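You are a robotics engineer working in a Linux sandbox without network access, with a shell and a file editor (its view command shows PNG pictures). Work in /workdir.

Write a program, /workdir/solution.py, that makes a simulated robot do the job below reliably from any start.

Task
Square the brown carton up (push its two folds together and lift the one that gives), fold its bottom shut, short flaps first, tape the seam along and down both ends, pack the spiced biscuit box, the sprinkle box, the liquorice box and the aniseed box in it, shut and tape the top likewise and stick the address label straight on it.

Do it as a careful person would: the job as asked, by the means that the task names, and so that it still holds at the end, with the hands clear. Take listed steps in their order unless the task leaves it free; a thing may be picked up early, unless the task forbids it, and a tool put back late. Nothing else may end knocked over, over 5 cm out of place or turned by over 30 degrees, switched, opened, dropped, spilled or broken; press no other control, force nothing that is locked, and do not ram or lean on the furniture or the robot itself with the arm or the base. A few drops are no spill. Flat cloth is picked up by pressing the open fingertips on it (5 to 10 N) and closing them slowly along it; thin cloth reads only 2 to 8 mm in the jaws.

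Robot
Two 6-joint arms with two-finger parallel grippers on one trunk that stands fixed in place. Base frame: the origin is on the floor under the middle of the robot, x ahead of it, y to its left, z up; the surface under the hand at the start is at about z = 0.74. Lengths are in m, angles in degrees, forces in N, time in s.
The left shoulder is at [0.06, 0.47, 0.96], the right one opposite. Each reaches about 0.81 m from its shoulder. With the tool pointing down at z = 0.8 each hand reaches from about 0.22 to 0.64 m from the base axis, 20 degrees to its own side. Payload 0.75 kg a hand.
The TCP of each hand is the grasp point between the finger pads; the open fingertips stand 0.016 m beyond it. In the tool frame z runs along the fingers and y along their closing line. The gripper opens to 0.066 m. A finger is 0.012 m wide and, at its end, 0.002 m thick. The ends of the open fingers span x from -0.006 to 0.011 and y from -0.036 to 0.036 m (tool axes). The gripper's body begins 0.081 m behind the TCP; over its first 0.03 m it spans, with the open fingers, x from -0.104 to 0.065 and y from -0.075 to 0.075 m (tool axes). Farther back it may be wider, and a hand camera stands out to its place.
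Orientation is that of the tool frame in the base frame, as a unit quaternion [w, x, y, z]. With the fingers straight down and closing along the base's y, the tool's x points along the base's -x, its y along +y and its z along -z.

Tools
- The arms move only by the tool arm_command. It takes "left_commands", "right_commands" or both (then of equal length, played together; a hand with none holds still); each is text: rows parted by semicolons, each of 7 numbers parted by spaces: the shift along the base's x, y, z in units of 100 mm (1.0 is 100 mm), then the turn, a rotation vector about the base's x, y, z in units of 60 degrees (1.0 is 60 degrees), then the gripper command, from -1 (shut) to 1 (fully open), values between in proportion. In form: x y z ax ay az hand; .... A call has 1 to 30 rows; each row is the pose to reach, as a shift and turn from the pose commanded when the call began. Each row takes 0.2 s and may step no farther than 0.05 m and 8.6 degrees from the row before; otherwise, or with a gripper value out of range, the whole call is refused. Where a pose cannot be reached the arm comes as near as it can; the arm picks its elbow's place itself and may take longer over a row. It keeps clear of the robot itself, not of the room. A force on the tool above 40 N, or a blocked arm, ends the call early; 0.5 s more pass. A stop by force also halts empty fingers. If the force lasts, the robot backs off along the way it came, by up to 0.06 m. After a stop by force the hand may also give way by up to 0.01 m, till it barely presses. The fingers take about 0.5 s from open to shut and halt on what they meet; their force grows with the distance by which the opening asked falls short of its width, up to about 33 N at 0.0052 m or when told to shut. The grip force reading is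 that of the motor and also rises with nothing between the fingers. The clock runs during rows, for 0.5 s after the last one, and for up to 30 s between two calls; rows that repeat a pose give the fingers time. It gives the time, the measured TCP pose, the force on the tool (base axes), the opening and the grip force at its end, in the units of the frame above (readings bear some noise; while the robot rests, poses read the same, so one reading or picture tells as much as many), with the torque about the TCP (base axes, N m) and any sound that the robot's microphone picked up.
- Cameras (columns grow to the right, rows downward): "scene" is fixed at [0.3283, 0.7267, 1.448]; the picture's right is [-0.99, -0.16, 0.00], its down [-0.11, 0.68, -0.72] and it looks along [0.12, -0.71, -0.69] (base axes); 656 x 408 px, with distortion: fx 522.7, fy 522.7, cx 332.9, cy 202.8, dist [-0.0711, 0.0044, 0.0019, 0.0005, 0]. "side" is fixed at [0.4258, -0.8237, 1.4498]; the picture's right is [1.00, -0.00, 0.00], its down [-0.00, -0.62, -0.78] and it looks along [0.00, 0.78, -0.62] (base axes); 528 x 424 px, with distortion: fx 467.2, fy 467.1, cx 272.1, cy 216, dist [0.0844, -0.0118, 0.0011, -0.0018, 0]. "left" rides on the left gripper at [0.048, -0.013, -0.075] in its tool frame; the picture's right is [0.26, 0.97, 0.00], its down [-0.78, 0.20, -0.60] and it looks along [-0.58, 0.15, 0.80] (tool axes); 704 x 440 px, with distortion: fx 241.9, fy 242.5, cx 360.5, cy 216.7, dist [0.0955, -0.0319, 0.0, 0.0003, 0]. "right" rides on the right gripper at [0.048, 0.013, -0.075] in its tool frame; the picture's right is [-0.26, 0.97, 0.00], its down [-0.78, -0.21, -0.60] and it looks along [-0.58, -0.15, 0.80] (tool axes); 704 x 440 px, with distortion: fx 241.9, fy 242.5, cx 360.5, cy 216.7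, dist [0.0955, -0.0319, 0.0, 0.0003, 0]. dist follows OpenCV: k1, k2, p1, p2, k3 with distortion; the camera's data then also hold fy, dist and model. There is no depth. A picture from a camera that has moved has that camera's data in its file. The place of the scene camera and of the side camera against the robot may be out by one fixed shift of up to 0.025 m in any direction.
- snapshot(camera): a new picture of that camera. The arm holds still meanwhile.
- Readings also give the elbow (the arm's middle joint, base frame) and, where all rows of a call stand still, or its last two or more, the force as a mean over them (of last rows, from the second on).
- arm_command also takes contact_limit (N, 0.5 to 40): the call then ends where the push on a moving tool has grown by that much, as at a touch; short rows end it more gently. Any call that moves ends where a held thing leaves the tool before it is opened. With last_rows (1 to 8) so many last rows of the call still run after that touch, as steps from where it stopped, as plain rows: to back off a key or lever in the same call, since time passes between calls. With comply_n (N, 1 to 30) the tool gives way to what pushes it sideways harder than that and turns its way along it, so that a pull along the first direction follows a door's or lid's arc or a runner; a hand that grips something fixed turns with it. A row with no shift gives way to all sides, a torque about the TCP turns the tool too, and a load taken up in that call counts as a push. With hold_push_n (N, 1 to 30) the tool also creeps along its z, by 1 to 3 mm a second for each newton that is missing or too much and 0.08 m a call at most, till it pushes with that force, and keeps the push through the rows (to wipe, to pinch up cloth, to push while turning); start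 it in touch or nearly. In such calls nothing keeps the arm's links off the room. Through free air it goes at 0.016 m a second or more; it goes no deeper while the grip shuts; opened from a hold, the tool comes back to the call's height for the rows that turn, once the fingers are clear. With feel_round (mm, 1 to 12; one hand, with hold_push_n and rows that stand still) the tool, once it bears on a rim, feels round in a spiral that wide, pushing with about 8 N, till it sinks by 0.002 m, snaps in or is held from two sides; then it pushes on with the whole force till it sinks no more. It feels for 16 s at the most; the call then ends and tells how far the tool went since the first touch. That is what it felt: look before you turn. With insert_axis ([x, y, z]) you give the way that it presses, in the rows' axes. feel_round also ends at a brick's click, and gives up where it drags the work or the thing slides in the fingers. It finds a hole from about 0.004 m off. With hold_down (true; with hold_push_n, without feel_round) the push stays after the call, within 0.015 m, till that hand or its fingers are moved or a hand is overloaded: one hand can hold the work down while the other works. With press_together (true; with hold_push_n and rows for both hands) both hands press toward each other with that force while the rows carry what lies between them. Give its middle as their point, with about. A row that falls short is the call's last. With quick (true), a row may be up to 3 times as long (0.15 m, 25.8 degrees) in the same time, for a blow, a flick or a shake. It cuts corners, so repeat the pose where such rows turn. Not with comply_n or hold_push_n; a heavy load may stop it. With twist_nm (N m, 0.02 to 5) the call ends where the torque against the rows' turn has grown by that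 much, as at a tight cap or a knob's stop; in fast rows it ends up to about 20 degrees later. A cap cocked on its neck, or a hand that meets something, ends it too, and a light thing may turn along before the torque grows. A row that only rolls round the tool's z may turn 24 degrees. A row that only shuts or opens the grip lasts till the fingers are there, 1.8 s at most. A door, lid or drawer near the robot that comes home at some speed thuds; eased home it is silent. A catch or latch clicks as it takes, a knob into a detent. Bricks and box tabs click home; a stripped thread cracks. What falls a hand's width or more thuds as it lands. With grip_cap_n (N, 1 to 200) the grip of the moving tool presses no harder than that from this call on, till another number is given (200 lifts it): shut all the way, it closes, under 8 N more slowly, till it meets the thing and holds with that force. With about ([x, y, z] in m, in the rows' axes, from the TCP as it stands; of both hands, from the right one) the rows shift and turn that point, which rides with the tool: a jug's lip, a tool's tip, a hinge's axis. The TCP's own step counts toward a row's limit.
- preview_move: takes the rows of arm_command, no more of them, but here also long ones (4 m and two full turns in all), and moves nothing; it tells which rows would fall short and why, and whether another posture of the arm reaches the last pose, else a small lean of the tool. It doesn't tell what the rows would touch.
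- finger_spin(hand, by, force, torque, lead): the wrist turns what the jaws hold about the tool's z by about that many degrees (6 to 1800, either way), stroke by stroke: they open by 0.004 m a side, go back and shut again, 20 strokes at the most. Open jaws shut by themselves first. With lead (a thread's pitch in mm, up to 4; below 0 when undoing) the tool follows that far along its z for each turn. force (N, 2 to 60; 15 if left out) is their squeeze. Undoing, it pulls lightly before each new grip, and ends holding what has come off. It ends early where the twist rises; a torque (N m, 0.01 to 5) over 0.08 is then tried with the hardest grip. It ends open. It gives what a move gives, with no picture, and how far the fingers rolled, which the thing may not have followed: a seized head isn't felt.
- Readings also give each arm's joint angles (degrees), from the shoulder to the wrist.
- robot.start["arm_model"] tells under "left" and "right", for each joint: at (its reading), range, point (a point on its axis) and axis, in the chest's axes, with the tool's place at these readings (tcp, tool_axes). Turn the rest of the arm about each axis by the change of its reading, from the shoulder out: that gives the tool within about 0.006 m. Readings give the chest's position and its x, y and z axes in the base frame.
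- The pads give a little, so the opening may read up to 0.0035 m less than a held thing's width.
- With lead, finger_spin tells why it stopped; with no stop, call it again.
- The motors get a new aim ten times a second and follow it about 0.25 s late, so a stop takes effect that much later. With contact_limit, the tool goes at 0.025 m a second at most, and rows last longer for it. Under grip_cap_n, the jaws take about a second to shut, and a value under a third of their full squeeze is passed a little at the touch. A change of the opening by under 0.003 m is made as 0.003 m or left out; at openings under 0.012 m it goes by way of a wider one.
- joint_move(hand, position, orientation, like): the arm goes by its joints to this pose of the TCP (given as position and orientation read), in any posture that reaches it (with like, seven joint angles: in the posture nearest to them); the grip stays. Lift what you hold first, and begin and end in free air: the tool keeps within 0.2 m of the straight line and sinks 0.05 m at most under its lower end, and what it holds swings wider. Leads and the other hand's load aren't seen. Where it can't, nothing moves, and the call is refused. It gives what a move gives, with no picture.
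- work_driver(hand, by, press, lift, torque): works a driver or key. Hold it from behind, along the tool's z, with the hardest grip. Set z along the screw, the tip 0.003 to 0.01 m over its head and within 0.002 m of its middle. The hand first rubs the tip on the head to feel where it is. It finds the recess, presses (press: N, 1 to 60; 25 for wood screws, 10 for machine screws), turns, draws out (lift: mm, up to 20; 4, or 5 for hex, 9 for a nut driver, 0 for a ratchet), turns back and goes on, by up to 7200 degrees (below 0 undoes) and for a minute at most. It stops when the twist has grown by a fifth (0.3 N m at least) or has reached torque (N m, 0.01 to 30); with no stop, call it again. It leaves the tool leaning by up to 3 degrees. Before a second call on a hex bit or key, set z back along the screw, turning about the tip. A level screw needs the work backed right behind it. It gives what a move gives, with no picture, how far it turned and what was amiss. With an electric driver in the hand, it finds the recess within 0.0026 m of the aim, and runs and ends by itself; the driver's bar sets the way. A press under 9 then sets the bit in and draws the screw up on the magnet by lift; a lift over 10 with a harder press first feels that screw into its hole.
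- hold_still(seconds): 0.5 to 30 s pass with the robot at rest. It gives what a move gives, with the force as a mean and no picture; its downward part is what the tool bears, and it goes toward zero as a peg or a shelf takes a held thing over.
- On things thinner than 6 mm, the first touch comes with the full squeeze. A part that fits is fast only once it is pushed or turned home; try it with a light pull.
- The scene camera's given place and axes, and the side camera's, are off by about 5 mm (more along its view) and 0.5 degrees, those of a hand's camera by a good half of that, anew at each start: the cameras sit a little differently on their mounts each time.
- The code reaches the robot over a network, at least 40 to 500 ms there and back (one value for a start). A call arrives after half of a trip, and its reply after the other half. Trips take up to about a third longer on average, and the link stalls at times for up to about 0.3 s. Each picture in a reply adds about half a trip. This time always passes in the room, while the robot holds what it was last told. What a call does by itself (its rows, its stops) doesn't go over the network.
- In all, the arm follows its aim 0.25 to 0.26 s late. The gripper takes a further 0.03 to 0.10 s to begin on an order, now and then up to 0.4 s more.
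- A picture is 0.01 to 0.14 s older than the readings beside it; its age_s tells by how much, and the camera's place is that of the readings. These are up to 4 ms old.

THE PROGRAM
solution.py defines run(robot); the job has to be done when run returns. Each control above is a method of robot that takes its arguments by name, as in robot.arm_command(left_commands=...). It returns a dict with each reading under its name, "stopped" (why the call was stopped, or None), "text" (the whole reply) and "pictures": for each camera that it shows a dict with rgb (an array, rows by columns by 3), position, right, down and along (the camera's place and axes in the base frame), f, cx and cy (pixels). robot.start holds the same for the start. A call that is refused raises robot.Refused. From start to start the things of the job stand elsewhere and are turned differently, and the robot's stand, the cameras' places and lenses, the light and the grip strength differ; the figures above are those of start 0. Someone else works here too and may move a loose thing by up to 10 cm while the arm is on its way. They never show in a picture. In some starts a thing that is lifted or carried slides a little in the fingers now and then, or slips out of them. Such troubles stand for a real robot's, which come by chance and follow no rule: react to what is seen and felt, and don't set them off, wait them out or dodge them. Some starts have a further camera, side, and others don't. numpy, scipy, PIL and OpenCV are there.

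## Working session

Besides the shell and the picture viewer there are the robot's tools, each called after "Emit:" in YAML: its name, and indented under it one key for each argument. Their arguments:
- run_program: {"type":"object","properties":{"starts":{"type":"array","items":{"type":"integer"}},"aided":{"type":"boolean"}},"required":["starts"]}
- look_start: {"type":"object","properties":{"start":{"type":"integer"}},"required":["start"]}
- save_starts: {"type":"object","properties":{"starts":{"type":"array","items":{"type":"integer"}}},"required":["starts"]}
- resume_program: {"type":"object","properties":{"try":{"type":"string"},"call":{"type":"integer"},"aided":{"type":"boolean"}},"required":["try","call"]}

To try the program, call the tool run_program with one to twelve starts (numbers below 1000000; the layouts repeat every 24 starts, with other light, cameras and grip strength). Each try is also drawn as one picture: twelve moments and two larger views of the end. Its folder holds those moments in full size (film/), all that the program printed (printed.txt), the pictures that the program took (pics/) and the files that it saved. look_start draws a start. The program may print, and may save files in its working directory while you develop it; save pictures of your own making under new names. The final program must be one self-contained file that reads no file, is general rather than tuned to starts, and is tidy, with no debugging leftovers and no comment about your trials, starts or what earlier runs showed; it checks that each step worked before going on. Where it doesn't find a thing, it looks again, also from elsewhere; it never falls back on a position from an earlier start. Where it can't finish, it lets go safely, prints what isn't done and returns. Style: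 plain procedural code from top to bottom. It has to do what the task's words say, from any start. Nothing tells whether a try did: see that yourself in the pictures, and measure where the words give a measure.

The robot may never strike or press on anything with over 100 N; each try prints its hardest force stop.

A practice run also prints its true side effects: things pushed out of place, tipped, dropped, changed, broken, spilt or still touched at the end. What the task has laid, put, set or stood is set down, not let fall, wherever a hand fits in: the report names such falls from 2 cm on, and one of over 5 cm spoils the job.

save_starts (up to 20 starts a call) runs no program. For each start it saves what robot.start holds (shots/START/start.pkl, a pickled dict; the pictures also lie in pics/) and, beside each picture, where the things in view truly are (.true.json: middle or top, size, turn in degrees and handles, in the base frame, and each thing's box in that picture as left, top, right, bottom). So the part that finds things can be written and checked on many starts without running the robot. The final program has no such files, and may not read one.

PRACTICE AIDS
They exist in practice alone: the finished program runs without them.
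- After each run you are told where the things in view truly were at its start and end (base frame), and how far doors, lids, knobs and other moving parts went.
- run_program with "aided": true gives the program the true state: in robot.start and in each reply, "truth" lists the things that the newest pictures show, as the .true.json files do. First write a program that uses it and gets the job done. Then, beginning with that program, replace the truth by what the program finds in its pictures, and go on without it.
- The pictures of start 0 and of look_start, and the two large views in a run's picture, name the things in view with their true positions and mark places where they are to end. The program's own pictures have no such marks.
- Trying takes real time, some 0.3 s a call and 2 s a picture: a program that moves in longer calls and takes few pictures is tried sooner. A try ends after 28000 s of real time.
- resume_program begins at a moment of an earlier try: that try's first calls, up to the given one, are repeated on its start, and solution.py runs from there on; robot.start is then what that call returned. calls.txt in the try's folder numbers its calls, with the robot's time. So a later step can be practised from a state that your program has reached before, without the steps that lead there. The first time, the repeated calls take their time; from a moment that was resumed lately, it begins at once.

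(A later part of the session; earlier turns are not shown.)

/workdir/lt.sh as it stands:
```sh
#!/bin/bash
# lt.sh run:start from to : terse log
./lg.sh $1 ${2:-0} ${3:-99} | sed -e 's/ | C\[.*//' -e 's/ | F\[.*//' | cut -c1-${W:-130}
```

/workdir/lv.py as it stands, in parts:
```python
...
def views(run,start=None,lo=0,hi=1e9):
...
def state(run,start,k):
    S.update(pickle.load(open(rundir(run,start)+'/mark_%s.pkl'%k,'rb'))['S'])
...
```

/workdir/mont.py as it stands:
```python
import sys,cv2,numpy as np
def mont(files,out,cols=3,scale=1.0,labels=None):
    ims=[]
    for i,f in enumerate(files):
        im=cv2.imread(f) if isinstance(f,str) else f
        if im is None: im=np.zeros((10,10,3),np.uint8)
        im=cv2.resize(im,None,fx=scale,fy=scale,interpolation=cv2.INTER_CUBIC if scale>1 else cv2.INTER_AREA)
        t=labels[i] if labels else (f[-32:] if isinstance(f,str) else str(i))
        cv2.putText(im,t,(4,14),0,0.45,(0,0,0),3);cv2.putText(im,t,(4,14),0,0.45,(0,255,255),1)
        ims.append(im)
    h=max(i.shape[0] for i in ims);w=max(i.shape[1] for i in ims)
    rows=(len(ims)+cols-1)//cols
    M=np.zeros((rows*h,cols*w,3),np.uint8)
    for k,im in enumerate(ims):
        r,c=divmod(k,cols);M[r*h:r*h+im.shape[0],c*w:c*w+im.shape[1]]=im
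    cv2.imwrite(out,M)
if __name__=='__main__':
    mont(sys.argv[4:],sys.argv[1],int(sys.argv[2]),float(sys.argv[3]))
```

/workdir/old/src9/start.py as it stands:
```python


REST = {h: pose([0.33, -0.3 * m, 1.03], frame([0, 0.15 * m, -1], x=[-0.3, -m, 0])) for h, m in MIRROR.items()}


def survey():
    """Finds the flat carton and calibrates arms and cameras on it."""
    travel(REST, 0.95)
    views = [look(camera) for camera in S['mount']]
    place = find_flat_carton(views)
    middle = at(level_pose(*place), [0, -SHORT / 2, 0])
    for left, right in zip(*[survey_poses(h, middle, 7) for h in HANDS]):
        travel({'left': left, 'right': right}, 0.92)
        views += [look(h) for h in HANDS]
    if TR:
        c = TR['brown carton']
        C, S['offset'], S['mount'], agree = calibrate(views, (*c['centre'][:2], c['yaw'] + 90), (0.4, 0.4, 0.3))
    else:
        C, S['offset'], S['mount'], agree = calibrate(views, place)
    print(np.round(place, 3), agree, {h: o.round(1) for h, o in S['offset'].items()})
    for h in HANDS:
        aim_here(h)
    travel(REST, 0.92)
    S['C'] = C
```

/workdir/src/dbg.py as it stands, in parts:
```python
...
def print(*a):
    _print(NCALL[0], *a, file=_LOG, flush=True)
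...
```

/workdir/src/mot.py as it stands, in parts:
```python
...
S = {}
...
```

```bash
cd /workdir; cat src/find.py; cat src/cam.py
```

```text
def blue_colour(view):
    red, yellow, _ = colours(view)
    return ramp(-red, 0.08, 0.2) * ramp(-yellow, 0.05, 0.18)


def red_colour(view):
    red, yellow, _ = colours(view)
    return ramp(red - yellow, 0.15, 0.35) * ramp(red, 0.1, 0.25)


def yellow_colour(view):
    red, yellow, _ = colours(view)
    return ramp(yellow - 1.6 * red, 0.2, 0.4) * ramp(red, -0.03, 0.03)


def orange_colour(view):
    red, yellow, _ = colours(view)
    return ramp(red, 0.15, 0.25) * ramp(yellow, 0.45, 0.65)


def grey_colour(view):
    red, yellow, _ = colours(view)
    return ramp(np.abs(red - 0.03), 0.17, 0.1) * ramp(np.abs(yellow - 0.03), 0.25, 0.17) * (1 - table_colour(view))


def whiteness(view):
    """How much whiter than the table each pixel is, as a logarithm."""
    least = np.log(cv2.GaussianBlur(view['rgb'].min(2).astype(np.float32), (0, 0), 0.7) + 4)
    return least - np.average(least, weights=table_colour(view) + 1e-3)


def seen_from_above(views, fields, levels):
    """The mean of the pictures' fields on some levels over the table."""
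    total = sum(from_above(v, f, z) for v, f in zip(views, fields) for z in levels)
    count = sum(from_above(v, 1, z) for v in views for z in levels)
    return total / (count + 0.1 * len(levels) * len(views))


def around(place, reach):
    return np.hypot(MAP_X - place[0], MAP_Y - place[1]) < reach


def cuboid(xs, ys, zs):
    corners = np.array(list(itertools.product(xs, ys, zs)), float)
    return corners[[[0, 1, 3, 2], [4, 5, 7, 6], [0, 1, 5, 4], [2, 3, 7, 6], [0, 2, 6, 4], [1, 3, 7, 5]]]


def disc(middle, radius):
    rim = np.array([rz(a)[:, 0] * radius * 1.007 + middle for a in np.radians(np.arange(0, 361, 15))])
    return np.array([[middle, *rim[k:k + 3]] for k in range(0, 24, 2)])


def rim_samples(faces):
    """Edge samples round each of some four-cornered faces."""
    along = (np.roll(faces, -1, 1) - faces)[:, :, None]
    P = faces[:, :, None] + along * np.linspace(0.08, 0.92, 10)[:, None]
    return np.stack([P, P + 0.02 * along, P + 0.02 * (faces.mean(1)[:, None, None] - P)], 3).reshape(-1, 3, 3)


def on_silhouette(view, samples):
    """Which edge samples bound the picture of the faces, with the pixels just inside and just outside them."""
    p, n = across_edges(view, samples)
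    covered = np.zeros(view['clear'].shape, np.uint8)
    for face in p.reshape(-1, 40, 2):
        face = face[np.isfinite(face[:, 0])]
        if len(face) > 2:
            cv2.fillPoly(covered, [np.round(face).astype(np.int32)], 1)
    uv = p[:, None] + n[:, None] * np.array([3, -3, -6])[:, None]
    chosen = np.flatnonzero((sample(view['clear'], uv) > 0.99).all(1) & (sample(covered, uv)[:, 1:] == 0).all(1))
    return chosen, uv[chosen, :2]


def agreement(views, fields, faces):
    """At how many samples of the faces' silhouettes the fields rise as they should, and at how many they gainsay them."""
    samples, counts = rim_samples(faces), np.zeros(2)
    for v, field in zip(views, fields):
        uv = on_silhouette(v, samples)[1]
        inside, outside = sample(field, uv).T if len(uv) else np.zeros((2, 1))
        counts += (inside - outside > 0.6).sum(), ((inside < -0.5) | (outside > 0.5)).sum()
    return counts


def fit_shape(views, fields, shape, guess, doubt, reaches=(24, 14, 8, 4, 3)):
    """Fits a shape's numbers so that its silhouette lies where the fields rise. Gives them and a quality from 0 to 1."""
    n, x = len(guess), np.zeros(len(guess) + 2 * len(views))
    slack = np.array([[0.8 if v['camera'] in HANDS else 2.5] for v in views])

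    def misses(x):
        P = rim_samples(shape(guess + x[:n] * doubt))[:, 0]
        return [edge_misses(v, P[k], f) + f[2] @ shift for v, (k, f), shift in zip(views, found, x[n:].reshape(-1, 2) * slack)]

    for reach in reaches:
        samples, found = rim_samples(shape(guess + x[:n] * doubt)), []
        for v, field in zip(views, fields):
            k = np.append(on_silhouette(v, samples)[0], 0)
            found.append((k, find_edges(v, field, samples[k], reach)))
        x = descend(misses, x, max(reach / 5, 0.7))
    agree, differ = agreement(views, fields, shape(guess + x[:n] * doubt))
    return guess + x[:n] * doubt, agree / (agree + differ + 10)


def find_box(views, name, near=None):
    """A box's pose and its size as it lies, on its back or on its side, with the quality of the fit."""
    own = [BOX_COLOURS[name](v) for v in views]
    levels = TABLE + np.array([0.012, 0.028])
    score = seen_from_above(views, own, levels) - 0.4 * ramp(seen_from_above(views, map(table_colour, views), levels), 0, 0.35)
    _, *place = best_place(score, rectangle(*BOXES[name][:2], 0.016), 0.1, range(0, 180, 10),
                           (MAP_Y > -0.22) if near is None else around(near, 0.16))
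    fields, fits = [0.4 * c - table_colour(v) for v, c in zip(views, own)], []
    for size, favour in ((BOXES[name], 0.0), (BOXES[name][[0, 2, 1]], -0.08)):
        faces = cuboid(*(size[:, None] * [[-0.5, 0.5], [-0.5, 0.5], [0, 1]]))
        p, quality = fit_shape(views, fields, lambda p: at(level_pose(*p), faces), np.array(place), [0.015, 0.015, 12], (14, 8, 4, 3))
        fits.append((level_pose(*p), size, quality + favour))
    return max(fits, key=lambda fit: fit[2])


BOX_COLOURS = dict(zip(BOXES, (red_colour, yellow_colour, lambda view: grey_colour(view) - blue_colour(view), blue_colour)))
HUB, GUN_LEVEL = np.array([0.036, 0.01, 0.0]), 0.769


def gun_faces():
    """The blue parts of the tape gun: the hub's upper side and the handle."""
    handle = [cuboid(xs, (-0.027, -0.006), (-0.015, 0.015)) for xs in ((-0.152, -0.08), (-0.08, -0.024))]
    return np.vstack([disc(HUB + 0.0245 * UP, 0.0355), *handle])


def gun_in_hand(view):
    """The right hand's pose in the frame of the gun that it holds, with the quality of the fit."""
    def held(p):
        return ON_HANDLE @ inv(small_pose(p))

    view = dict(view, T=inv(view['tool']) @ view['read'] @ small_pose(S['mount']['right']))
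    fits = [fit_shape([view], [2 * blue_colour(view) - 1], lambda p: at(inv(held(p)), gun_faces()),
                      np.array([0, 0, 0, 0, droop, 0.0]), [5, 1, 5, 0.5, 8, 0.5], (40, 24, 12, 6, 4)) for droop in (0, -12, -24)]
    p, quality = max(fits, key=lambda fit: fit[1])
    return held(p), quality


def find_gun(views):
    def seen(x, y):
        r, off = np.hypot(x - HUB[0], y - HUB[1]), np.maximum(np.abs(x + 0.089) - 0.064, np.abs(y + 0.016) - 0.012)
        return np.where((r < 0.037) | (off < 0), 1.0, -0.5 * ((r < 0.055) | (off < 0.015)))

    fields = [blue_colour(v) - table_colour(v) - orange_colour(v) * (v['camera'] == 'right') for v in views]
    score = seen_from_above(views, [blue_colour(v) for v in views], [GUN_LEVEL + 0.02])
    _, *place = best_place(score, seen, 0.18, range(-180, 180, 6))
    p, quality = fit_shape(views, fields, lambda p: at(level_pose(*p, GUN_LEVEL), gun_faces()), np.array(place), [0.015, 0.015, 8], (14, 8, 4, 3))
    return level_pose(*p, GUN_LEVEL), quality


def label_face():
    return cuboid(*(LABEL[:, None] * [-0.5, 0.5]), (0, 0))[-1:]


def fit_label(views, level, near, yaws):
    """The label on a level, within a few centimetres of a place."""
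    score = seen_from_above(views, [np.clip(whiteness(v), -0.3, 1.2) for v in views], [level])
    _, *place = best_place(score + 0.3, rectangle(*LABEL, 0.019), 0.11, yaws, around(near, 0.06))
    paper = at(level_pose(*place, level), lattice((-0.04, 0.04), (-0.028, 0.028), (0, 0), 5))[None]
    fields = [np.clip(4 * (whiteness(v) - np.percentile(sample(whiteness(v), project(v, paper)), 75) + 0.25), -1, 1) for v in views]
    p, quality = fit_shape(views, fields, lambda p: at(level_pose(*p, level), label_face()), np.array(place), [0.012, 0.012, 8], (12, 6, 3))
    return level_pose(*p, level), quality


def find_label(views):
    """The label on its feeder, which is the one grey block on the right."""
    score = seen_from_above(views, [grey_colour(v) - table_colour(v) for v in views], [LABEL_LEVEL - 0.005])
    _, x, y, _ = best_place(score, rectangle(0.135, 0.118, 0.03), 0.14, range(-45, 45, 15), around([0.65, -0.36], 0.27))
    return fit_label(views, LABEL_LEVEL, (x - 0.015, y), range(-66, 67, 6))


def carton_faces(shear, upper, lower):
    """The walls and flaps of the upright carton; flaps are given by their angles: near, far, left, right."""
    a = np.radians(shear)
    x, y = (SHORT / 2 + CARD * np.cos(a)) * rz(a)[:, 0], np.array([0, LONG / 2 + CARD * np.cos(a), 0])
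    faces = []
    for k, (out, half) in enumerate(((-x, y), (x, y), (y, x), (-y, x))):
        inward = unit(np.cross(half, UP)) * -np.sign(np.cross(half, UP) @ out)
        faces.append([out + i * half + j * TOP * UP for i, j in ((-1, -1), (1, -1), (1, 1), (-1, 1))])
        for up, angle in ((UP, np.radians(upper[k])), (-UP, np.radians(lower[k]))):
            hinge, edge = out + up * (RIM + 0.002 * np.sin(angle)), half - unit(half) * 0.005
            free = (FLAP if k < 2 else FLAP - CARD) * (up * np.cos(angle) + inward * np.sin(angle))
            faces.append([hinge - edge, hinge + edge, hinge + edge + free, hinge - edge + free])
    return np.array(faces)


def lying_tube(x, y, yaw, angle):
    """The middle of the tube that lies on a long wall at x and y, with its short walls raised by an angle."""
    t = np.radians(angle)
    return level_pose(x, y, yaw) @ pose([0, -SHORT / 2 * np.cos(t), SIDE * np.sin(t) + CARD * np.cos(t) ** 2])


def lying_faces(p):
    return at(lying_tube(*p[:4]) @ pose([0, 0, 0], ry(-np.pi / 2)), carton_faces(p[3] - 90, p[4:8], p[8:12]))


def standing_faces(p, level):
    return at(level_pose(*p[:3], level), carton_faces(p[3], p[4:8], p[8:12]))


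def fit_carton(views, shape, guess, doubt, all_round):
    """Fits a carton's shape from where it is expected, from where its footprint fits and, if asked, from all round."""
    fields, corners = [card_colour(v) + orange_colour(v) - table_colour(v) for v in views], shape(guess).reshape(-1, 3)

    def score(p):
        return agreement(views, fields, shape(p)) @ [1, -1]

    def best_fit(guesses):
        return max((fit_shape(views, fields, shape, g, doubt) for g in guesses), key=lambda fit: fit[1])

    own = at(inv(level_pose(*guess[:3])), corners)
    levels = TABLE + own[:, 2].max() * np.array([0.2, 0.5, 0.8])
    _, *place = best_place(seen_from_above(views, fields, levels), rectangle(*np.ptp(own[:, :2], axis=0), 0.04), 0.3,
                           guess[2] + np.arange(-56, 57, 7), around(corners.mean(0), 0.2))
    middle = (own.max(0) + own.min(0)) / 2
    fits = [best_fit([guess, np.array([*at(level_pose(*place), -middle)[:2], place[2], *guess[3:]])])]
    if all_round:
        steps = itertools.product(*[np.arange(-4, 5) * 0.025] * 2, (-15, 0, 15), (-20, 0, 20))
        fits.append(best_fit(sorted((guess + np.pad(step, (0, 8)) for step in steps), key=score)[-3:]))
    bent = p = max(fits, key=lambda fit: fit[1])[0]
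    for k, changes in ((3, np.arange(-28, 29, 4)), *[(k, np.arange(-25, 96, 6) - p[k]) for k in range(4, 8)]):
        tried = [bent + np.eye(12)[k] * change for change in (0, *changes)]
        scores = [score(t) for t in tried]
        bent = tried[np.argmax(scores)] if max(scores) > scores[0] + 8 else bent
    if (bent != p).any():
        fits.append(best_fit([bent]))
    return max(fits, key=lambda fit: fit[1])


def make_view(pic):
    """A picture with its lens and its place (camera to base)."""
    K = np.array([[pic['f'], 0, pic['cx']], [0, pic.get('fy', pic['f']), pic['cy']], [0, 0, 1.0]])
    u, _, vt = np.linalg.svd(np.column_stack([pic['right'], pic['down'], pic['along']]))
    dist = np.zeros(5) if pic.get('dist') is None else np.array(pic['dist'], float)
    return {'rgb': np.ascontiguousarray(pic['rgb']), 'K': K, 'dist': dist, 'T': pose(pic['position'], u @ vt)}


def project(view, P, T=None):
    """Pixels of base points; NaN for points behind or far beside the camera."""
    c = at(inv(view['T'] if T is None else T), P)
    z = np.where(c[..., 2] > 0.01, c[..., 2], np.nan)
    x, y = c[..., 0] / z, c[..., 1] / z
    r2 = x * x + y * y
    r2 = np.where(r2 < 3.0, r2, np.nan)
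    k1, k2, p1, p2, k3 = view['dist']
    g = 1 + r2 * (k1 + r2 * (k2 + r2 * k3))
    K = view['K']
    return np.stack([K[0, 0] * (x * g + 2 * p1 * x * y + p2 * (r2 + 2 * x * x)) + K[0, 2],
                     K[1, 1] * (y * g + p1 * (r2 + 2 * y * y) + 2 * p2 * x * y) + K[1, 2]], -1)


def rays(view, uv):
    n = cv2.undistortPoints(np.asarray(uv, float).reshape(-1, 1, 2), view['K'], view['dist']).reshape(-1, 2)
    return np.column_stack([n, np.ones(len(n))]) @ view['T'][:3, :3].T


def on_level(view, uv, z):
    d, o = rays(view, uv), view['T'][:3, 3]
    return o + d * ((z - o[2]) / d[:, 2])[:, None]


def sample(img, uv):
    m = np.nan_to_num(uv, nan=-9.0).astype(np.float32)
    return cv2.remap(img, m[..., 0], m[..., 1], cv2.INTER_LINEAR, borderValue=0)
```

```bash
cd /workdir; cat src/mot.py; cat lv.py
```

```text
HANDS = ('left', 'right')
OPEN, SHUT = 0.066, 0.0
STICKING = np.array([0.24, 0.42, 0.38, 0.15, 0.11, 0.28])
SAG = np.array([0.0, 2.2, 1.5, 2.5, 1.65, 0.0])
S = {}


def call(name, **args):
    """One call to the robot; its readings are kept."""
    reply = getattr(S['robot'], name)(**args)
    if 'left_position' in reply:
        S['read'] = reply
    return reply


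def read_pose(h):
    return pose(S['read'][h + '_position'], from_quat(S['read'][h + '_orientation']))


def read_joints(h):
    return np.delete(np.array(S['read'][h + '_joint angles']), 2)


def correction(h, q, offset):
    """From where the motors say a hand is to where it is. An offset holds six joint angles and the base's shift."""
    return shifted(fk(h, q + offset[:6]), offset[6:] / 1000) @ inv(fk(h, q))


def tool(h):
    return correction(h, read_joints(h), S['offset'][h]) @ read_pose(h)


def force(h):
    return np.array(S['read'][h + '_ft_force'])


def opening(h):
    return S['read'][h + '_grip_width']


def levers(h, q):
    """How far the TCP rises per radian of each joint."""
    z = fk(h, q)[2, 3]
    return np.array([fk(h, q + d)[2, 3] - z for d in np.eye(6) * 0.1]) / np.radians(0.1)


def postures(h, T):
    return ik(h, shifted(T, -S['offset'][h][6:] / 1000))


def reached(h, q):
    return shifted(fk(h, q), S['offset'][h][6:] / 1000)


def nearest_joints(h, T, near):
    """The joint angles for a pose that lie nearest to given ones, or None. A straight wrist keeps the roll that it has."""
    q = min(postures(h, T), key=lambda q: np.abs(q - near).sum(), default=None)
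    if q is not None and abs(q[4]) < 1:
        roll = near[3] - q[3]
        q[3:] = near[3], q[4] * np.cos(np.radians(roll)), (q[5] - roll + 180) % 360 - 180
    return q


def aim_here(h):
    S['aim'][h], S['q'][h] = tool(h), read_joints(h) + S['offset'][h][:6]


def holding_pose(h):
    """The commanded pose under which a free arm rests where it is."""
    return fk(h, read_joints(h) + SAG * levers(h, read_joints(h)))


def begin(robot):
    S.clear()
    S.update(robot=robot, read=robot.start, aim={}, sent={}, grip={}, q={}, lead={}, offset={}, mount={}, carried={})
    for h in HANDS:
        S['offset'][h], S['grip'][h], S['lead'][h] = np.zeros(9), OPEN, np.zeros(6)
        S['sent'][h] = holding_pose(h)
        aim_here(h)
    S['mount'] = {camera: np.zeros(6) for camera in robot.start['pictures']}


def with_allowance(h, T):
    """The pose to command so that the soft, sticky joints come to rest at T."""
    q = nearest_joints(h, within_reach(h, T, 0.601), S['q'][h])
    if q is None:
        return inv(correction(h, S['q'][h] - S['offset'][h][:6], S['offset'][h])) @ T
    S['lead'][h] = np.clip(S['lead'][h] + 2 * (q - S['q'][h]), -STICKING, STICKING)
    S['q'][h] = q
    return fk(h, q - S['offset'][h][:6] + S['lead'][h] + SAG * levers(h, q))


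def play(rows, **options):
    """Sends rows of (pose, opening) per hand. False if the motion was cut short."""
    count = len(next(iter(rows.values())))
    for first in range(0, count, 30):
        texts, sent = {}, {}
        for h, own in rows.items():
            A = B = S['sent'][h]
            lines = []
            for T, w in own[first:first + 30]:
                T = with_allowance(h, T)
                size = max(np.linalg.norm((T - B)[:3, 3]) / 0.0495, np.linalg.norm(rotvec(T[:3, :3] @ B[:3, :3].T)) / 8.5)
                B = between(B, T, 1 / max(size, 1.0))
                row = (*(10 * (B - A)[:3, 3]), *(rotvec(B[:3, :3] @ A[:3, :3].T) / 60), np.clip(w / 0.033 - 1, -1, 1))
                lines.append(' '.join('%.4f' % v for v in row))
            texts[h + '_commands'], sent[h] = ';'.join(lines), B
        reply = call('arm_command', **texts, **options)
        cut = bool(reply['stopped']) or 'out of reach' in reply['text'] and max(apart(T, read_pose(h)) for h, T in sent.items()) > 0.035
        for h, own in rows.items():
            S['aim'][h], S['grip'][h] = own[first:first + 30][-1]
            S['sent'][h] = sent[h]
            q = nearest_joints(h, S['aim'][h], read_joints(h))
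            S['q'][h] = S['q'][h] if q is None else q
            if cut:
                S['sent'][h] = read_pose(h) if reply['stopped'] else holding_pose(h)
                aim_here(h)
        if cut:
            return False
    return True


def go(*stations, step=0.04, turn=7.5, rest=0, may_stop=False, **options):
    """Moves through stations: dicts of hand -> pose and hand_grip -> opening. False if it was stopped and may be."""
    used = [h for h in HANDS if any(h in s or h + '_grip' in s for s in stations)]
    now = {h: (S['aim'][h], S['grip'][h]) for h in used}
    rows = {h: [] for h in used}
    for s in stations:
        goal = {h: (s.get(h, now[h][0]), s.get(h + '_grip', now[h][1])) for h in used}
        n = s.get('rows', 1)
        for h in used:
            A, B = now[h][0], goal[h][0]
            n = max(n, np.linalg.norm(B[:3, 3] - A[:3, 3]) / s.get('step', step),
                    np.linalg.norm(rotvec(B[:3, :3] @ A[:3, :3].T)) / s.get('turn', turn))
        n = int(np.ceil(n - 1e-6))
        for h in used:
            rows[h] += [(between(now[h][0], goal[h][0], k / n), goal[h][1]) for k in range(1, n + 1)]
        now = goal
    for h in used:
        rows[h] += [now[h]] * rest
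    done = play(rows, **options)
    if not done and not may_stop:
        raise RuntimeError('a move was cut short: %s' % (S['read']['stopped'] or 'out of reach'))
    return done


def leeway(h, q, poses):
    """The least room to the joints' ends and to a straight wrist while an arm follows poses from the angles q."""
    least, A = 30.0, reached(h, q)
    for B in poses:
        for s in (0.25, 0.5, 0.75, 1):
            q, before = nearest_joints(h, between(A, B, s), q), q
            if q is None or np.abs(q - before).max() > 60:
                return -1.0
            least = min(least, (q - JOINT_LO).min(), (JOINT_HI - q).min(), abs(q[4]))
        A = B
    return least


def posture(h, T, ahead=()):
    """The best joint angles for a pose from which further poses are to follow, or None. A wrist that needs no flip is preferred."""
    return max(postures(h, T), key=lambda q: min(leeway(h, q, [T, *ahead]), 12) + 1.5 * np.sign(q[4]), default=None)


def within_reach(h, T, reach=0.582):
    """The pose, drawn toward the shoulder as far as is needed."""
    wrist = T[:3, 3] - T[:3, 2] * HAND - SHOULDER[h] - S['offset'][h][6:] / 1000
    spare = np.sqrt(max(reach ** 2 - wrist[2] ** 2, 0.01)) / np.linalg.norm(wrist[:2])
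    return shifted(T, min(spare - 1, 0) * wrist * [1, 1, 0])


def raised(h, T, height):
    return within_reach(h, shifted(T, max(height - T[2, 3], 0) * UP)) if T[2, 3] < height else T


def lifted(h, q, height):
    """Joint angles with the shoulder raised until the hand is at least at a height."""
    for _ in range(2):
        q = q - np.eye(6)[1] * np.clip(np.degrees((reached(h, q)[2, 3] - height) / min(levers(h, q)[1], -0.1)), 0, 30)
    return q


def swing(ends, height):
    """Stations along which arms go from one set of joint angles to another."""
    n = 1
    for h, (a, b) in ends.items():
        way = [fk(h, lifted(h, a + (b - a) * s, height)) for s in np.linspace(0, 1, 9)]
        n = max(n, np.abs(b - a).max() / 12)
        for A, B in zip(way, way[1:]):
            n = max(n, 8 * np.linalg.norm((B - A)[:3, 3]) / 0.04, 8 * np.linalg.norm(rotvec(B[:3, :3] @ A[:3, :3].T)) / 7.5)
    return [{'step': 0.05, 'turn': 8.5, **{h: reached(h, lifted(h, a + (b - a) * s, height)) for h, (a, b) in ends.items()}}
            for s in np.linspace(0, 1, int(np.ceil(n)) + 1)[1:]]


def above(h, q, height):
    """The joint angles after a hand has risen to a height: straight up, or by the shoulder where the wrist would balk."""
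    up = raised(h, reached(h, q), height)
    if leeway(h, q, [up]) > np.clip(leeway(h, q, [reached(h, q)]) - 1, 0, 10):
        return nearest_joints(h, up, q)
    return np.clip(lifted(h, q, height), JOINT_LO + 2, JOINT_HI - 2)


def route(joints, height):
    """Stations that lift hands to a height and swing them there to over given joint angles."""
    up, ends, flips = {}, {}, []
    for h, q in joints.items():
        a, b = above(h, S['q'][h], height), above(h, q, height)
        up[h], ends[h] = reached(h, a), (a, b)
        if a[4] * b[4] < 0:
            before, after = a + (b - a) * a[4] / (a[4] - b[4]) + np.outer([14, -14], np.eye(6)[4]) * np.sign(a[4])
            flips += swing({h: (a, before)}, height) + swing({h: (before, after)}, height)
            ends[h] = after, b
    return [up, *flips, *swing(ends, height)]


def crowding(h, stations):
    """By how much an arm and its load come nearer to the larger things on their way than is safe, or than they are at its ends."""
    poses = [S['aim'][h]] + [s[h] for s in stations if h in s]
    load = S['carried'][h]['points'] if h in S['carried'] else np.zeros((0, 3))
    clouds = [np.vstack([arm_points(h, T), at(T, load)]) for A, B in zip(poses, poses[1:]) for T in (A, between(A, B, 0.5), B)]
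    gaps = [[distance_to(solid, points).min() for points in clouds] for solid in obstacles()]
    return sum(max(min(0.025, d[0] - 0.005, d[-1] - 0.005) - min(d), 0) for d in gaps)


def travel(goals, height, ahead=None, **last):
    """Takes hands to their goals by way of a height, or of a greater one where that is needed to keep clear."""
    joints = {h: posture(h, T, (ahead or {}).get(h, ())) for h, T in goals.items()}
    if any(q is None for q in joints.values()):
        raise RuntimeError('a place is out of reach')
    routes = []
    for extra in (0, 0.05, 0.1, 0.16, 0.22):
        stations = route(joints, height + extra) + [dict(goals, step=0.025, **last)]
        crowded = sum(crowding(h, stations) for h in goals)
        routes.append((crowded + 0.02 * extra, extra, stations))
        if not crowded:
            break
    go(*min(routes)[2], rest=1)


def backed(T, distance):
    return shifted(T, -distance * T[:3, 2])


def grasp(h, T, width):
    """Goes on to a pose with open fingers and shuts them there."""
    go({h + '_grip': 0.05, 'rows': 2}, {h: T}, step=0.015, rest=1)
    settle({h: T})
    go({h + '_grip': SHUT, 'rows': 4})
    dprint('grasp %.1f' % (opening(h) * 1000))
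    check_grip(h, width)


def holds(h, width):
    return max(width - 0.005, 0.0005) < opening(h) < width + 0.005


def check_grip(h, width):
    if not holds(h, width):
        raise RuntimeError('the %s hand does not hold what it should' % h)


def release(h, distance=0.05, gap=0.04):
    go({h + '_grip': gap, 'rows': 3}, {h: backed(S['aim'][h], distance)}, step=0.02)


def settle(goals, tolerance=0.0015, tries=2):
    """Makes up for the sag and friction of the joints, in free air."""
    for _ in range(tries):
        if max(np.linalg.norm((T - tool(h))[:3, 3]) for h, T in goals.items()) < tolerance:
            return
        for h in goals:
            shift, turn = (tool(h) - S['aim'][h])[:3, 3], tool(h)[:3, :3] @ S['aim'][h][:3, :3].T
            if np.linalg.norm(shift) > 0.008 or np.linalg.norm(rotvec(turn)) > 2.5:
                S['sent'][h] = pose(S['sent'][h][:3, 3] + shift, turn @ S['sent'][h][:3, :3])
                aim_here(h)
        go(steer(goals, gain=0.9, limit=0.05), rest=1)


def press_down(h, T, newtons):
    """Sinks a hand toward a pose under the surface until it pushes with a force."""
    for _ in range(10):
        if force(h)[2] > newtons and tool(h)[2, 3] < T[2, 3] + 0.014:
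            return
        go(steer({h: T}, limit=0.006), rest=1)


def camera_pose(view, offset, mount):
    T = view['read'] @ small_pose(mount)
    return T if offset is None else correction(view['camera'], view['q'], offset) @ T


def look(camera):
    view = make_view(call('snapshot', camera=camera)['pictures'][camera])
    view.update(camera=camera, read=view['T'])
    if camera in HANDS:
        view.update(q=read_joints(camera), opening=opening(camera), tool=read_pose(camera))
    view['T'] = camera_pose(view, S['offset'].get(camera), S['mount'][camera])
    return view


def look_round():
    return [look(camera) for camera in S['mount']]


def steer(goals, free=None, gain=0.7, limit=0.004):
    """One step that moves each hand's aim by what it is off its goal; a free direction is left as it is."""
    station = {}
    for h, T in goals.items():
        miss = T[:3, 3] - tool(h)[:3, 3]
        if free is not None:
            miss -= free * (miss @ free)
        turn = np.clip(rotvec(T[:3, :3] @ tool(h)[:3, :3].T) * gain, -700 * limit, 700 * limit)
        A = S['aim'][h]
        station[h] = pose(A[:3, 3] + np.clip(gain * miss, -limit, limit), cv2.Rodrigues(np.radians(turn))[0] @ A[:3, :3])
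    return station
PARTS='kin cam mot see sq stand flap turn tape pack label find watch start'.split()
import sys,glob,json,pickle,os
exec(''.join(open('/workdir/src/%s.py'%p).read() for p in PARTS))
from dev import gam,draw
from mont import mont
np.set_printoptions(precision=3,suppress=True,linewidth=200)
def dprint(*a): print(*a)
def rundir(run,start=None): return [x for x in sorted(glob.glob('/workdir/runs/%03d_*'%run)) if start is None or x.endswith('start%d'%start)][0]
def views(run,start=None,lo=0,hi=1e9):
    d=rundir(run,start);A=pickle.load(open(d+'/views.pkl','rb'))
    fs=sorted(glob.glob(d+'/pics/*.png'),key=lambda f:int(os.path.basename(f).split('_')[0]))[-len(A):]
    V=[]
    for v,f in zip(A,fs):
        assert f.endswith(v['camera']+'.png')
        if lo<=v['n']<=hi:
            for k in ('colours','clear'): v.pop(k,0)
            v['rgb']=np.ascontiguousarray(cv2.imread(f)[:,:,::-1]);V.append(v)
    return V
def state(run,start,k):
    S.update(pickle.load(open(rundir(run,start)+'/mark_%s.pkl'%k,'rb'))['S'])
def save(ims,cols=3,sc=1,names=None): mont([gam(np.ascontiguousarray(i[:,:,::-1]),0.75) for i in ims],'v/a.png',cols,sc,names or ['']*len(ims))
def gl(TR):
    g=TR['blue tape gun'];c=np.array(g['centre']);d=c-np.array(g['handles'][0])
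    return level_pose(c[0],c[1],np.degrees(np.arctan2(d[1],d[0])-np.arctan2(0.0175,0.0935)),0.769)
def dif(A,B,m=360):
    D=inv(B)@A;return '%3.0f %3.0f %5.1f'%(*(D[:2,3]*1000),(np.degrees(np.arctan2(D[1,0],D[0,0]))+m/2)%m-m/2)
def dots(v,P,col=(255,0,255),im=None,r=1):
    im=v['rgb'].copy() if im is None else im
    for p in project(v,np.reshape(P,(-1,3))):
        if np.isfinite(p).all(): cv2.circle(im,(int(round(p[0])),int(round(p[1]))),r,col,-1)
    return im
def over(v,faces,col=(255,0,255),im=None):
    colours(v);sm=rim_samples(faces);k,_=on_silhouette(v,sm)
    return dots(v,sm[k,0],col,im)
def mm(v): return ' '.join('%.0f' % x for x in np.array(v) * 1000)
```

```bash
cd /workdir; cat src/watch.py src/job.py src/start.py; cat > t16.py <<'E'
from lv import *
state(118,0,10)
V=views(118,0,440,450)
print([(v['n'],v['camera']) for v in V])
name='spiced biscuit box'
B,size=S['boxes'][name]
print(B[:3,3])
E
python3 t16.py; W=160 ./lt.sh 118:0 10 | head -60
```

```text
TALL, SQUAT = TABLE + RIM + FLAP, TABLE + TOP
STRAIGHT, FOLDED = [0, 0, 0, 0], [90, 90, 90, 90]
STATIONS = {'flat': (0.37, 0.05, 0), 'open': (0.35, -0.095, 0), 'fold': (0.35, -0.1, 16), 'tape top': (0.385, -0.1, 48),
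            'label': (0.38, -0.06, 20), 'turn': (0.38, -0.02, 0), 'pack': (0.37, 0.03, 0), 'pack aside': (0.355, 0.08, 8)}


def station(name, level=TABLE):
    return level_pose(*S['stations'][name], level)


def carton_shape(level):
    """The carton's faces as a function of its numbers: lying if the level is the table's, else upright."""
    return lying_faces if level == TABLE else lambda p: standing_faces(p, level)


def expect(place, angle, upper, lower):
    """Notes a state that the carton may be in at the next look."""
    S['maybe'].insert(0, (place[2, 3], np.array([*place[:2, 3], yaw_of(place), angle, *upper, *lower], float)))


def headroom():
    return max(0.9, *[carton_shape(level)(p)[..., 2].max() + 0.04 for level, p in S['maybe']])


def watch():
    """Looks at the carton from both sides. Gives its place, the angle of its walls and those of its upper flaps."""
    if S.get('watched') != S['read']['time']:
        S['views'] = []
        for ahead, rise in ((0.08, 0.1), (0.0, 0.2)):
            middle = carton_shape(S['maybe'][0][0])(S['maybe'][0][1]).mean((0, 1))
            travel({h: sighting(h, [middle[0] + ahead, middle[1] - 0.34 * m, max(headroom(), 0.96) + rise], middle, 20)
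                    for h, m in MIRROR.items()}, headroom(), **{h + '_grip': OPEN for h in HANDS if h not in S['carried']})
            S['views'] += look_round()
            quality, state = carton_state(S['views'])
            if quality > 0.75:
                break
        if quality < 0.6:
            raise RuntimeError('the carton cannot be made out')
        S['maybe'], S['watched'] = [state], S['read']['time']
    level, p = S['maybe'][0]
    return level_pose(*p[:3], level), p[3], p[4:8]


def carton_state(views):
    """The best fit of the states that the carton may be in, after its quality."""
    best = (0.0, None)
    for all_round in (False, True):
        for level, guess in S['maybe']:
            doubt = [0.02, 0.02, 10, 8, *[12] * 4, *[{TABLE: 12, TALL: 3, SQUAT: 0.1}[level]] * 4]
            p, quality = fit_carton(views, carton_shape(level), guess, doubt, all_round)
            if quality > best[0] + 0.02:
                best = quality, (level, p)
        if best[0] > 0.75:
            break
    return best


def check_place(what, faces):
    """Makes sure that no camera sees the bare table where a thing's faces are thought to be, unless a new look has confirmed them."""
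    weights = np.array([np.outer([u, 1 - u], [v, 1 - v]).ravel()[[0, 1, 3, 2]] for u, v, _ in lattice((0, 1), (0, 1), (0, 0), 7)[::7]])
    points = (weights @ faces).reshape(-1, 1, 3) + 0.013 * np.vstack([np.eye(3), -np.eye(3)])
    bare = [(sample(table_colour(v) * v['clear'], project(v, points)) > 0.5).all(1).mean() for v in look_round()]
    dprint('bare %s' % np.round(bare, 3))
    doubted = S.pop('doubted', 0)
    if max(bare) > 0.04 and np.abs(faces - doubted).max() > 0.008:
        S['doubted'] = faces
        raise RuntimeError('the %s is not where it was' % what)


def check_carton():
    level, p = S['maybe'][-1]
    check_place('carton', carton_shape(level)(p)[::3])


def overlook(spot):
    """The pose from which the nearer hand looks down on a spot."""
    h = 'left' if spot[1] > 0 else 'right'
    out = (spot[:3] - SHOULDER[h]) * [1, 1, 0]
    place = SHOULDER[h] + unit(out) * np.clip(np.linalg.norm(out) - 0.1, 0.3, 0.45)
    return h, sighting(h, [*place[:2], max(1.05, headroom() + 0.08)], spot, 20)


def search(what, find, near):
    """Looks for a thing from over where it was last seen, then from other places as well."""
    views, side = [], 1 if near[1] > 0 else -1
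    for x, y in (near[:2], (0.55, 0.2 * side), (0.35, 0.4 * side), (0.5, -0.2 * side)):
        h, T = overlook(np.array([x, y, TABLE]))
        travel({h: T}, headroom(), **{h + '_grip': OPEN})
        views = [v for v in views if v['camera'] in HANDS] + look_round()
        *found, quality = find(views)
        dprint('search %s %.2f' % (what, quality))
        if quality > 0.68:
            return found
    raise RuntimeError('the %s is not to be seen' % what)


def withdraw():
    """Lets go of what isn't carried and backs out along the fingers, puts back what is carried and takes the hands to rest."""
    for h in HANDS:
        if 'width' in S['carried'].get(h, ()) and not holds(h, S['carried'][h]['width']):
            del S['carried'][h]
        if h not in S['carried']:
            go({h: tool(h), h + '_grip': min(opening(h) + 0.015, OPEN), 'rows': 3}, may_stop=True, grip_cap_n=200)
            go({h: within_reach(h, backed(S['aim'][h], 0.04))}, step=0.015, may_stop=True)
    travel({h: REST[h] for h in HANDS if h not in S['carried']}, headroom())
    for put_back in [thing['put back'] for thing in S['carried'].values() if 'put back' in thing]:
        put_back()
    travel(REST, headroom())
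    return True


JOB = [('find the things', survey),
       *[('make room round the ' + name, make_room, name) for name in BOXES],
       ('square the carton up', square_up),
       ('stand the carton on end', stand_on_end),
       ('fold the bottom shut', fold_flaps),
       ('tape the bottom', tape_seam, 'tape bottom'),
       ('turn the carton over', turn_over),
       *[('pack the ' + name, pack, name) for name in BOXES],
       ('fold the top shut', fold_flaps),
       ('tape the top', tape_seam, 'tape top'),
       ('put the tape gun back', put_gun_home),
       ('stick the label on', stick_label)]


def persist(step, *args):
    """Calls a step, which looks and then acts, until it reports its work done. After trouble the hands withdraw first."""
    troubled = False
    for _ in range(12):
        try:
            if troubled:
                withdraw()
            troubled = False
            if step(*args):
                return True
        except (RuntimeError, S['robot'].Refused) as trouble:
            print('Trouble:', trouble)
            troubled = True
    return False


def run(robot):
    begin(robot)
    for k, (_, *step) in enumerate(JOB):
        if not persist(*step):
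            print('Not done:', '; '.join(what for what, *_ in JOB[k:]))
            break
    persist(withdraw)


def survey():
    """Calibrates arms and cameras on the flat carton and finds the other things."""
    travel(REST, 0.95)
    views = look_round()
    place = find_flat_carton(views)
    if place is None:
        travel(dict(overlook(np.array([0.45, y, TABLE])) for y in (0.1, -0.1)), 0.95)
        views += look_round()
        place = find_flat_carton(views)
    if place is None:
        raise RuntimeError('the flat carton is not to be seen')
    middle = at(level_pose(*place), [0, -SHORT / 2, 0])
    for left, right in zip(*[survey_poses(h, middle, 7) for h in HANDS]):
        travel({'left': left, 'right': right}, 0.92)
        views += [look(h) for h in HANDS]
    C, S['offset'], S['mount'], agree = calibrate(views, place)
    dprint('agree %s' % agree)
    for h in HANDS:
        aim_here(h)
    S['maybe'] = []
    expect(C, 2, STRAIGHT, STRAIGHT)
    travel(dict(overlook(np.array([0.5, y, TABLE])) for y in (0.3, -0.38)), 0.95)
    check_carton()
    views += look_round()
    for v in views:
        v['T'] = camera_pose(v, S['offset'].get(v['camera']), S['mount'][v['camera']])
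    take_stock(views)
    return True


def take_stock(views):
    """Notes where the table and the things are, and shifts the stations clear of its edge, the gun and the feeder."""
    green = (np.max([from_above(v, table_colour(v), TABLE) for v in views], 0) > 0.5).astype(np.uint8)
    _, parts = cv2.connectedComponents(cv2.morphologyEx(green, cv2.MORPH_OPEN, np.ones((5, 5), np.uint8)))
    top = parts == np.bincount(parts[parts > 0]).argmax()
    S['table'] = cv2.convexHull(np.column_stack([MAP_X[top], MAP_Y[top]]).astype(np.float32))
    S['boxes'], S['packed'], S['held'] = {}, [], DROOPED
    for name in BOXES:
        *found, quality = find_box(views, name)
        S['boxes'][name] = found if quality > 0.7 else search(name, lambda views: find_box(views, name), [0.45, 0.25])
    for what, find, near in (('tape gun', find_gun, [0.42, -0.42]), ('label', find_label, [0.64, -0.35])):
        found, quality = find(views)
        S[what] = found if quality > 0.68 else search(what, find, near)[0]
    S['gun home'] = S['tape gun']
    edge = min([x for x in MAP_X[0] if on_table([(x, -0.15), (x, 0.05)])] + [0.32])
    choose_stations(edge)


def on_table(points):
    return all(cv2.pointPolygonTest(S['table'], (float(p[0]), float(p[1])), False) > 0 for p in points)


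def choose_stations(edge):
    """Shifts the places where the carton is worked on clear of the table's edge, the gun and the label feeder."""
    S['shift'] = np.array([max(edge - 0.25, 0), np.clip(at(S['tape gun'], HUB)[1] + 0.34, 0, 0.07), 0])
    S['stations'] = {name: np.add(place, S['shift']) for name, place in STATIONS.items()}
    for y in np.arange(S['shift'][1], 0.1, 0.01):
        S['stations']['tape top'] = np.add(STATIONS['tape top'], [S['shift'][0] + 0.12 * y, y, 150 * y])
        if y == S['shift'][1]:
            S['stations']['tape bottom'] = S['stations']['tape top']
        gun = gun_at(station('tape top', SQUAT), 0, -PAST_END - 0.02, -LEG, STEEP) @ inv(S['held'])
        if distance_to(feeder(), at(gun, gun_points())).min() > 0.012:
            break
[(440, 'right'), (441, 'scene'), (442, 'side'), (444, 'left'), (445, 'right'), (446, 'scene'), (447, 'side'), (449, 'left'), (450, 'right')]
[0.42 0.4  0.74]
386 == 10 pack the spiced biscuit box t=654
391 box spiced biscuit box left 0.90 0
394 gripped 53.3 8.9
395 STOP stopped in row 6 (left hand): the held thing left the tool; the commanded pose is now the measured one
406 watch q0.88 squat [382 34] y0 a1 [0 1 -2 -5] ERR 1 2 y0.8
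408 inside 0.00
413 watch q0.89 squat [382 34] y0 a1 [0 1 -3 -1] ERR 1 2 y0.8
418 box spiced biscuit box left 0.89 5
422 gripped 53.6 9.0
424 STOP stopped in row 4 (left hand): the held thing left the tool; the commanded pose is now the measured one
435 watch q0.88 squat [382 34] y1 a1 [0 1 -3 -6] ERR 1 2 y1.0
437 inside 0.00
442 watch q0.88 squat [382 34] y0 a1 [0 1 -4 -2] ERR 1 2 y0.8
447 box spiced biscuit box left 0.34 23
452 search spiced biscuit box 0.92
452 Trouble: the spiced biscuit box is not where it was
463 watch q0.88 squat [382 35] y0 a1 [0 1 -3 -3] ERR 1 2 y0.9
465 inside 0.00
470 watch q0.88 squat [382 34] y0 a1 [0 2 -3 -5] ERR 1 2 y1.0
475 box spiced biscuit box left 0.87 5
479 gripped 0.0 0.0
479 Trouble: the left hand does not hold what it should
490 watch q0.88 squat [382 34] y0 a1 [0 1 -7 -2] ERR 1 2 y0.7
492 inside 0.00
497 watch q0.87 squat [382 34] y0 a1 [0 1 -6 -1] ERR 1 2 y0.8
502 box spiced biscuit box left 0.72 95
507 search spiced biscuit box 0.94
507 Trouble: the spiced biscuit box is not where it was
518 watch q0.87 squat [382 34] y0 a1 [0 1 -8 -1] ERR 1 2 y0.7
520 inside 0.00
525 watch q0.88 squat [382 34] y0 a1 [0 1 -5 -1] ERR 1 2 y0.7
530 box spiced biscuit box left 0.31 21
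535 search spiced biscuit box 0.88
535 Trouble: the spiced biscuit box is not where it was
546 watch q0.88 squat [382 34] y0 a1 [0 1 -3 0] ERR 1 2 y0.7
548 inside 0.00
553 watch q0.88 squat [382 34] y0 a1 [0 1 -5 -1] ERR 1 2 y0.9
558 box spiced biscuit box left 0.32 24
563 search spiced biscuit box 0.86
563 Trouble: the spiced biscuit box is not where it was
574 watch q0.87 squat [382 34] y0 a1 [0 1 -5 -1] ERR 1 2 y0.8
576 inside 0.00
581 watch q0.88 squat [382 34] y0 a1 [0 1 -6 0] ERR 1 2 y0.7
586 box spiced biscuit box left 0.30 23
591 search spiced biscuit box 0.86
591 Trouble: the spiced biscuit box is not where it was
602 watch q0.87 squat [382 34] y0 a1 [0 1 -5 -1] ERR 1 2 y0.8
604 inside 0.00
609 watch q0.87 squat [382 34] y0 a1 [0 1 -6 -1] ERR 1 2 y0.8
614 box spiced biscuit box left 0.36 22
619 search spiced biscuit box 0.87
619 Trouble: the spiced biscuit box is not where it was
630 watch q0.87 squat [382 34] y0 a1 [0 1 -5 0] ERR 1 2 y0.7
632 inside 0.00
637 watch q0.87 squat [382 34] y0 a1 [0 1 -5 -1] ERR 1 2 y0.7
642 box spiced biscuit box left 0.34 23
647 search spiced biscuit box 0.88
647 Trouble: the spiced biscuit box is not where it was
658 watch q0.88 squat [382 34] y0 a1 [0 1 -5 0] ERR 1 2 y0.8
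660 inside 0.00
```

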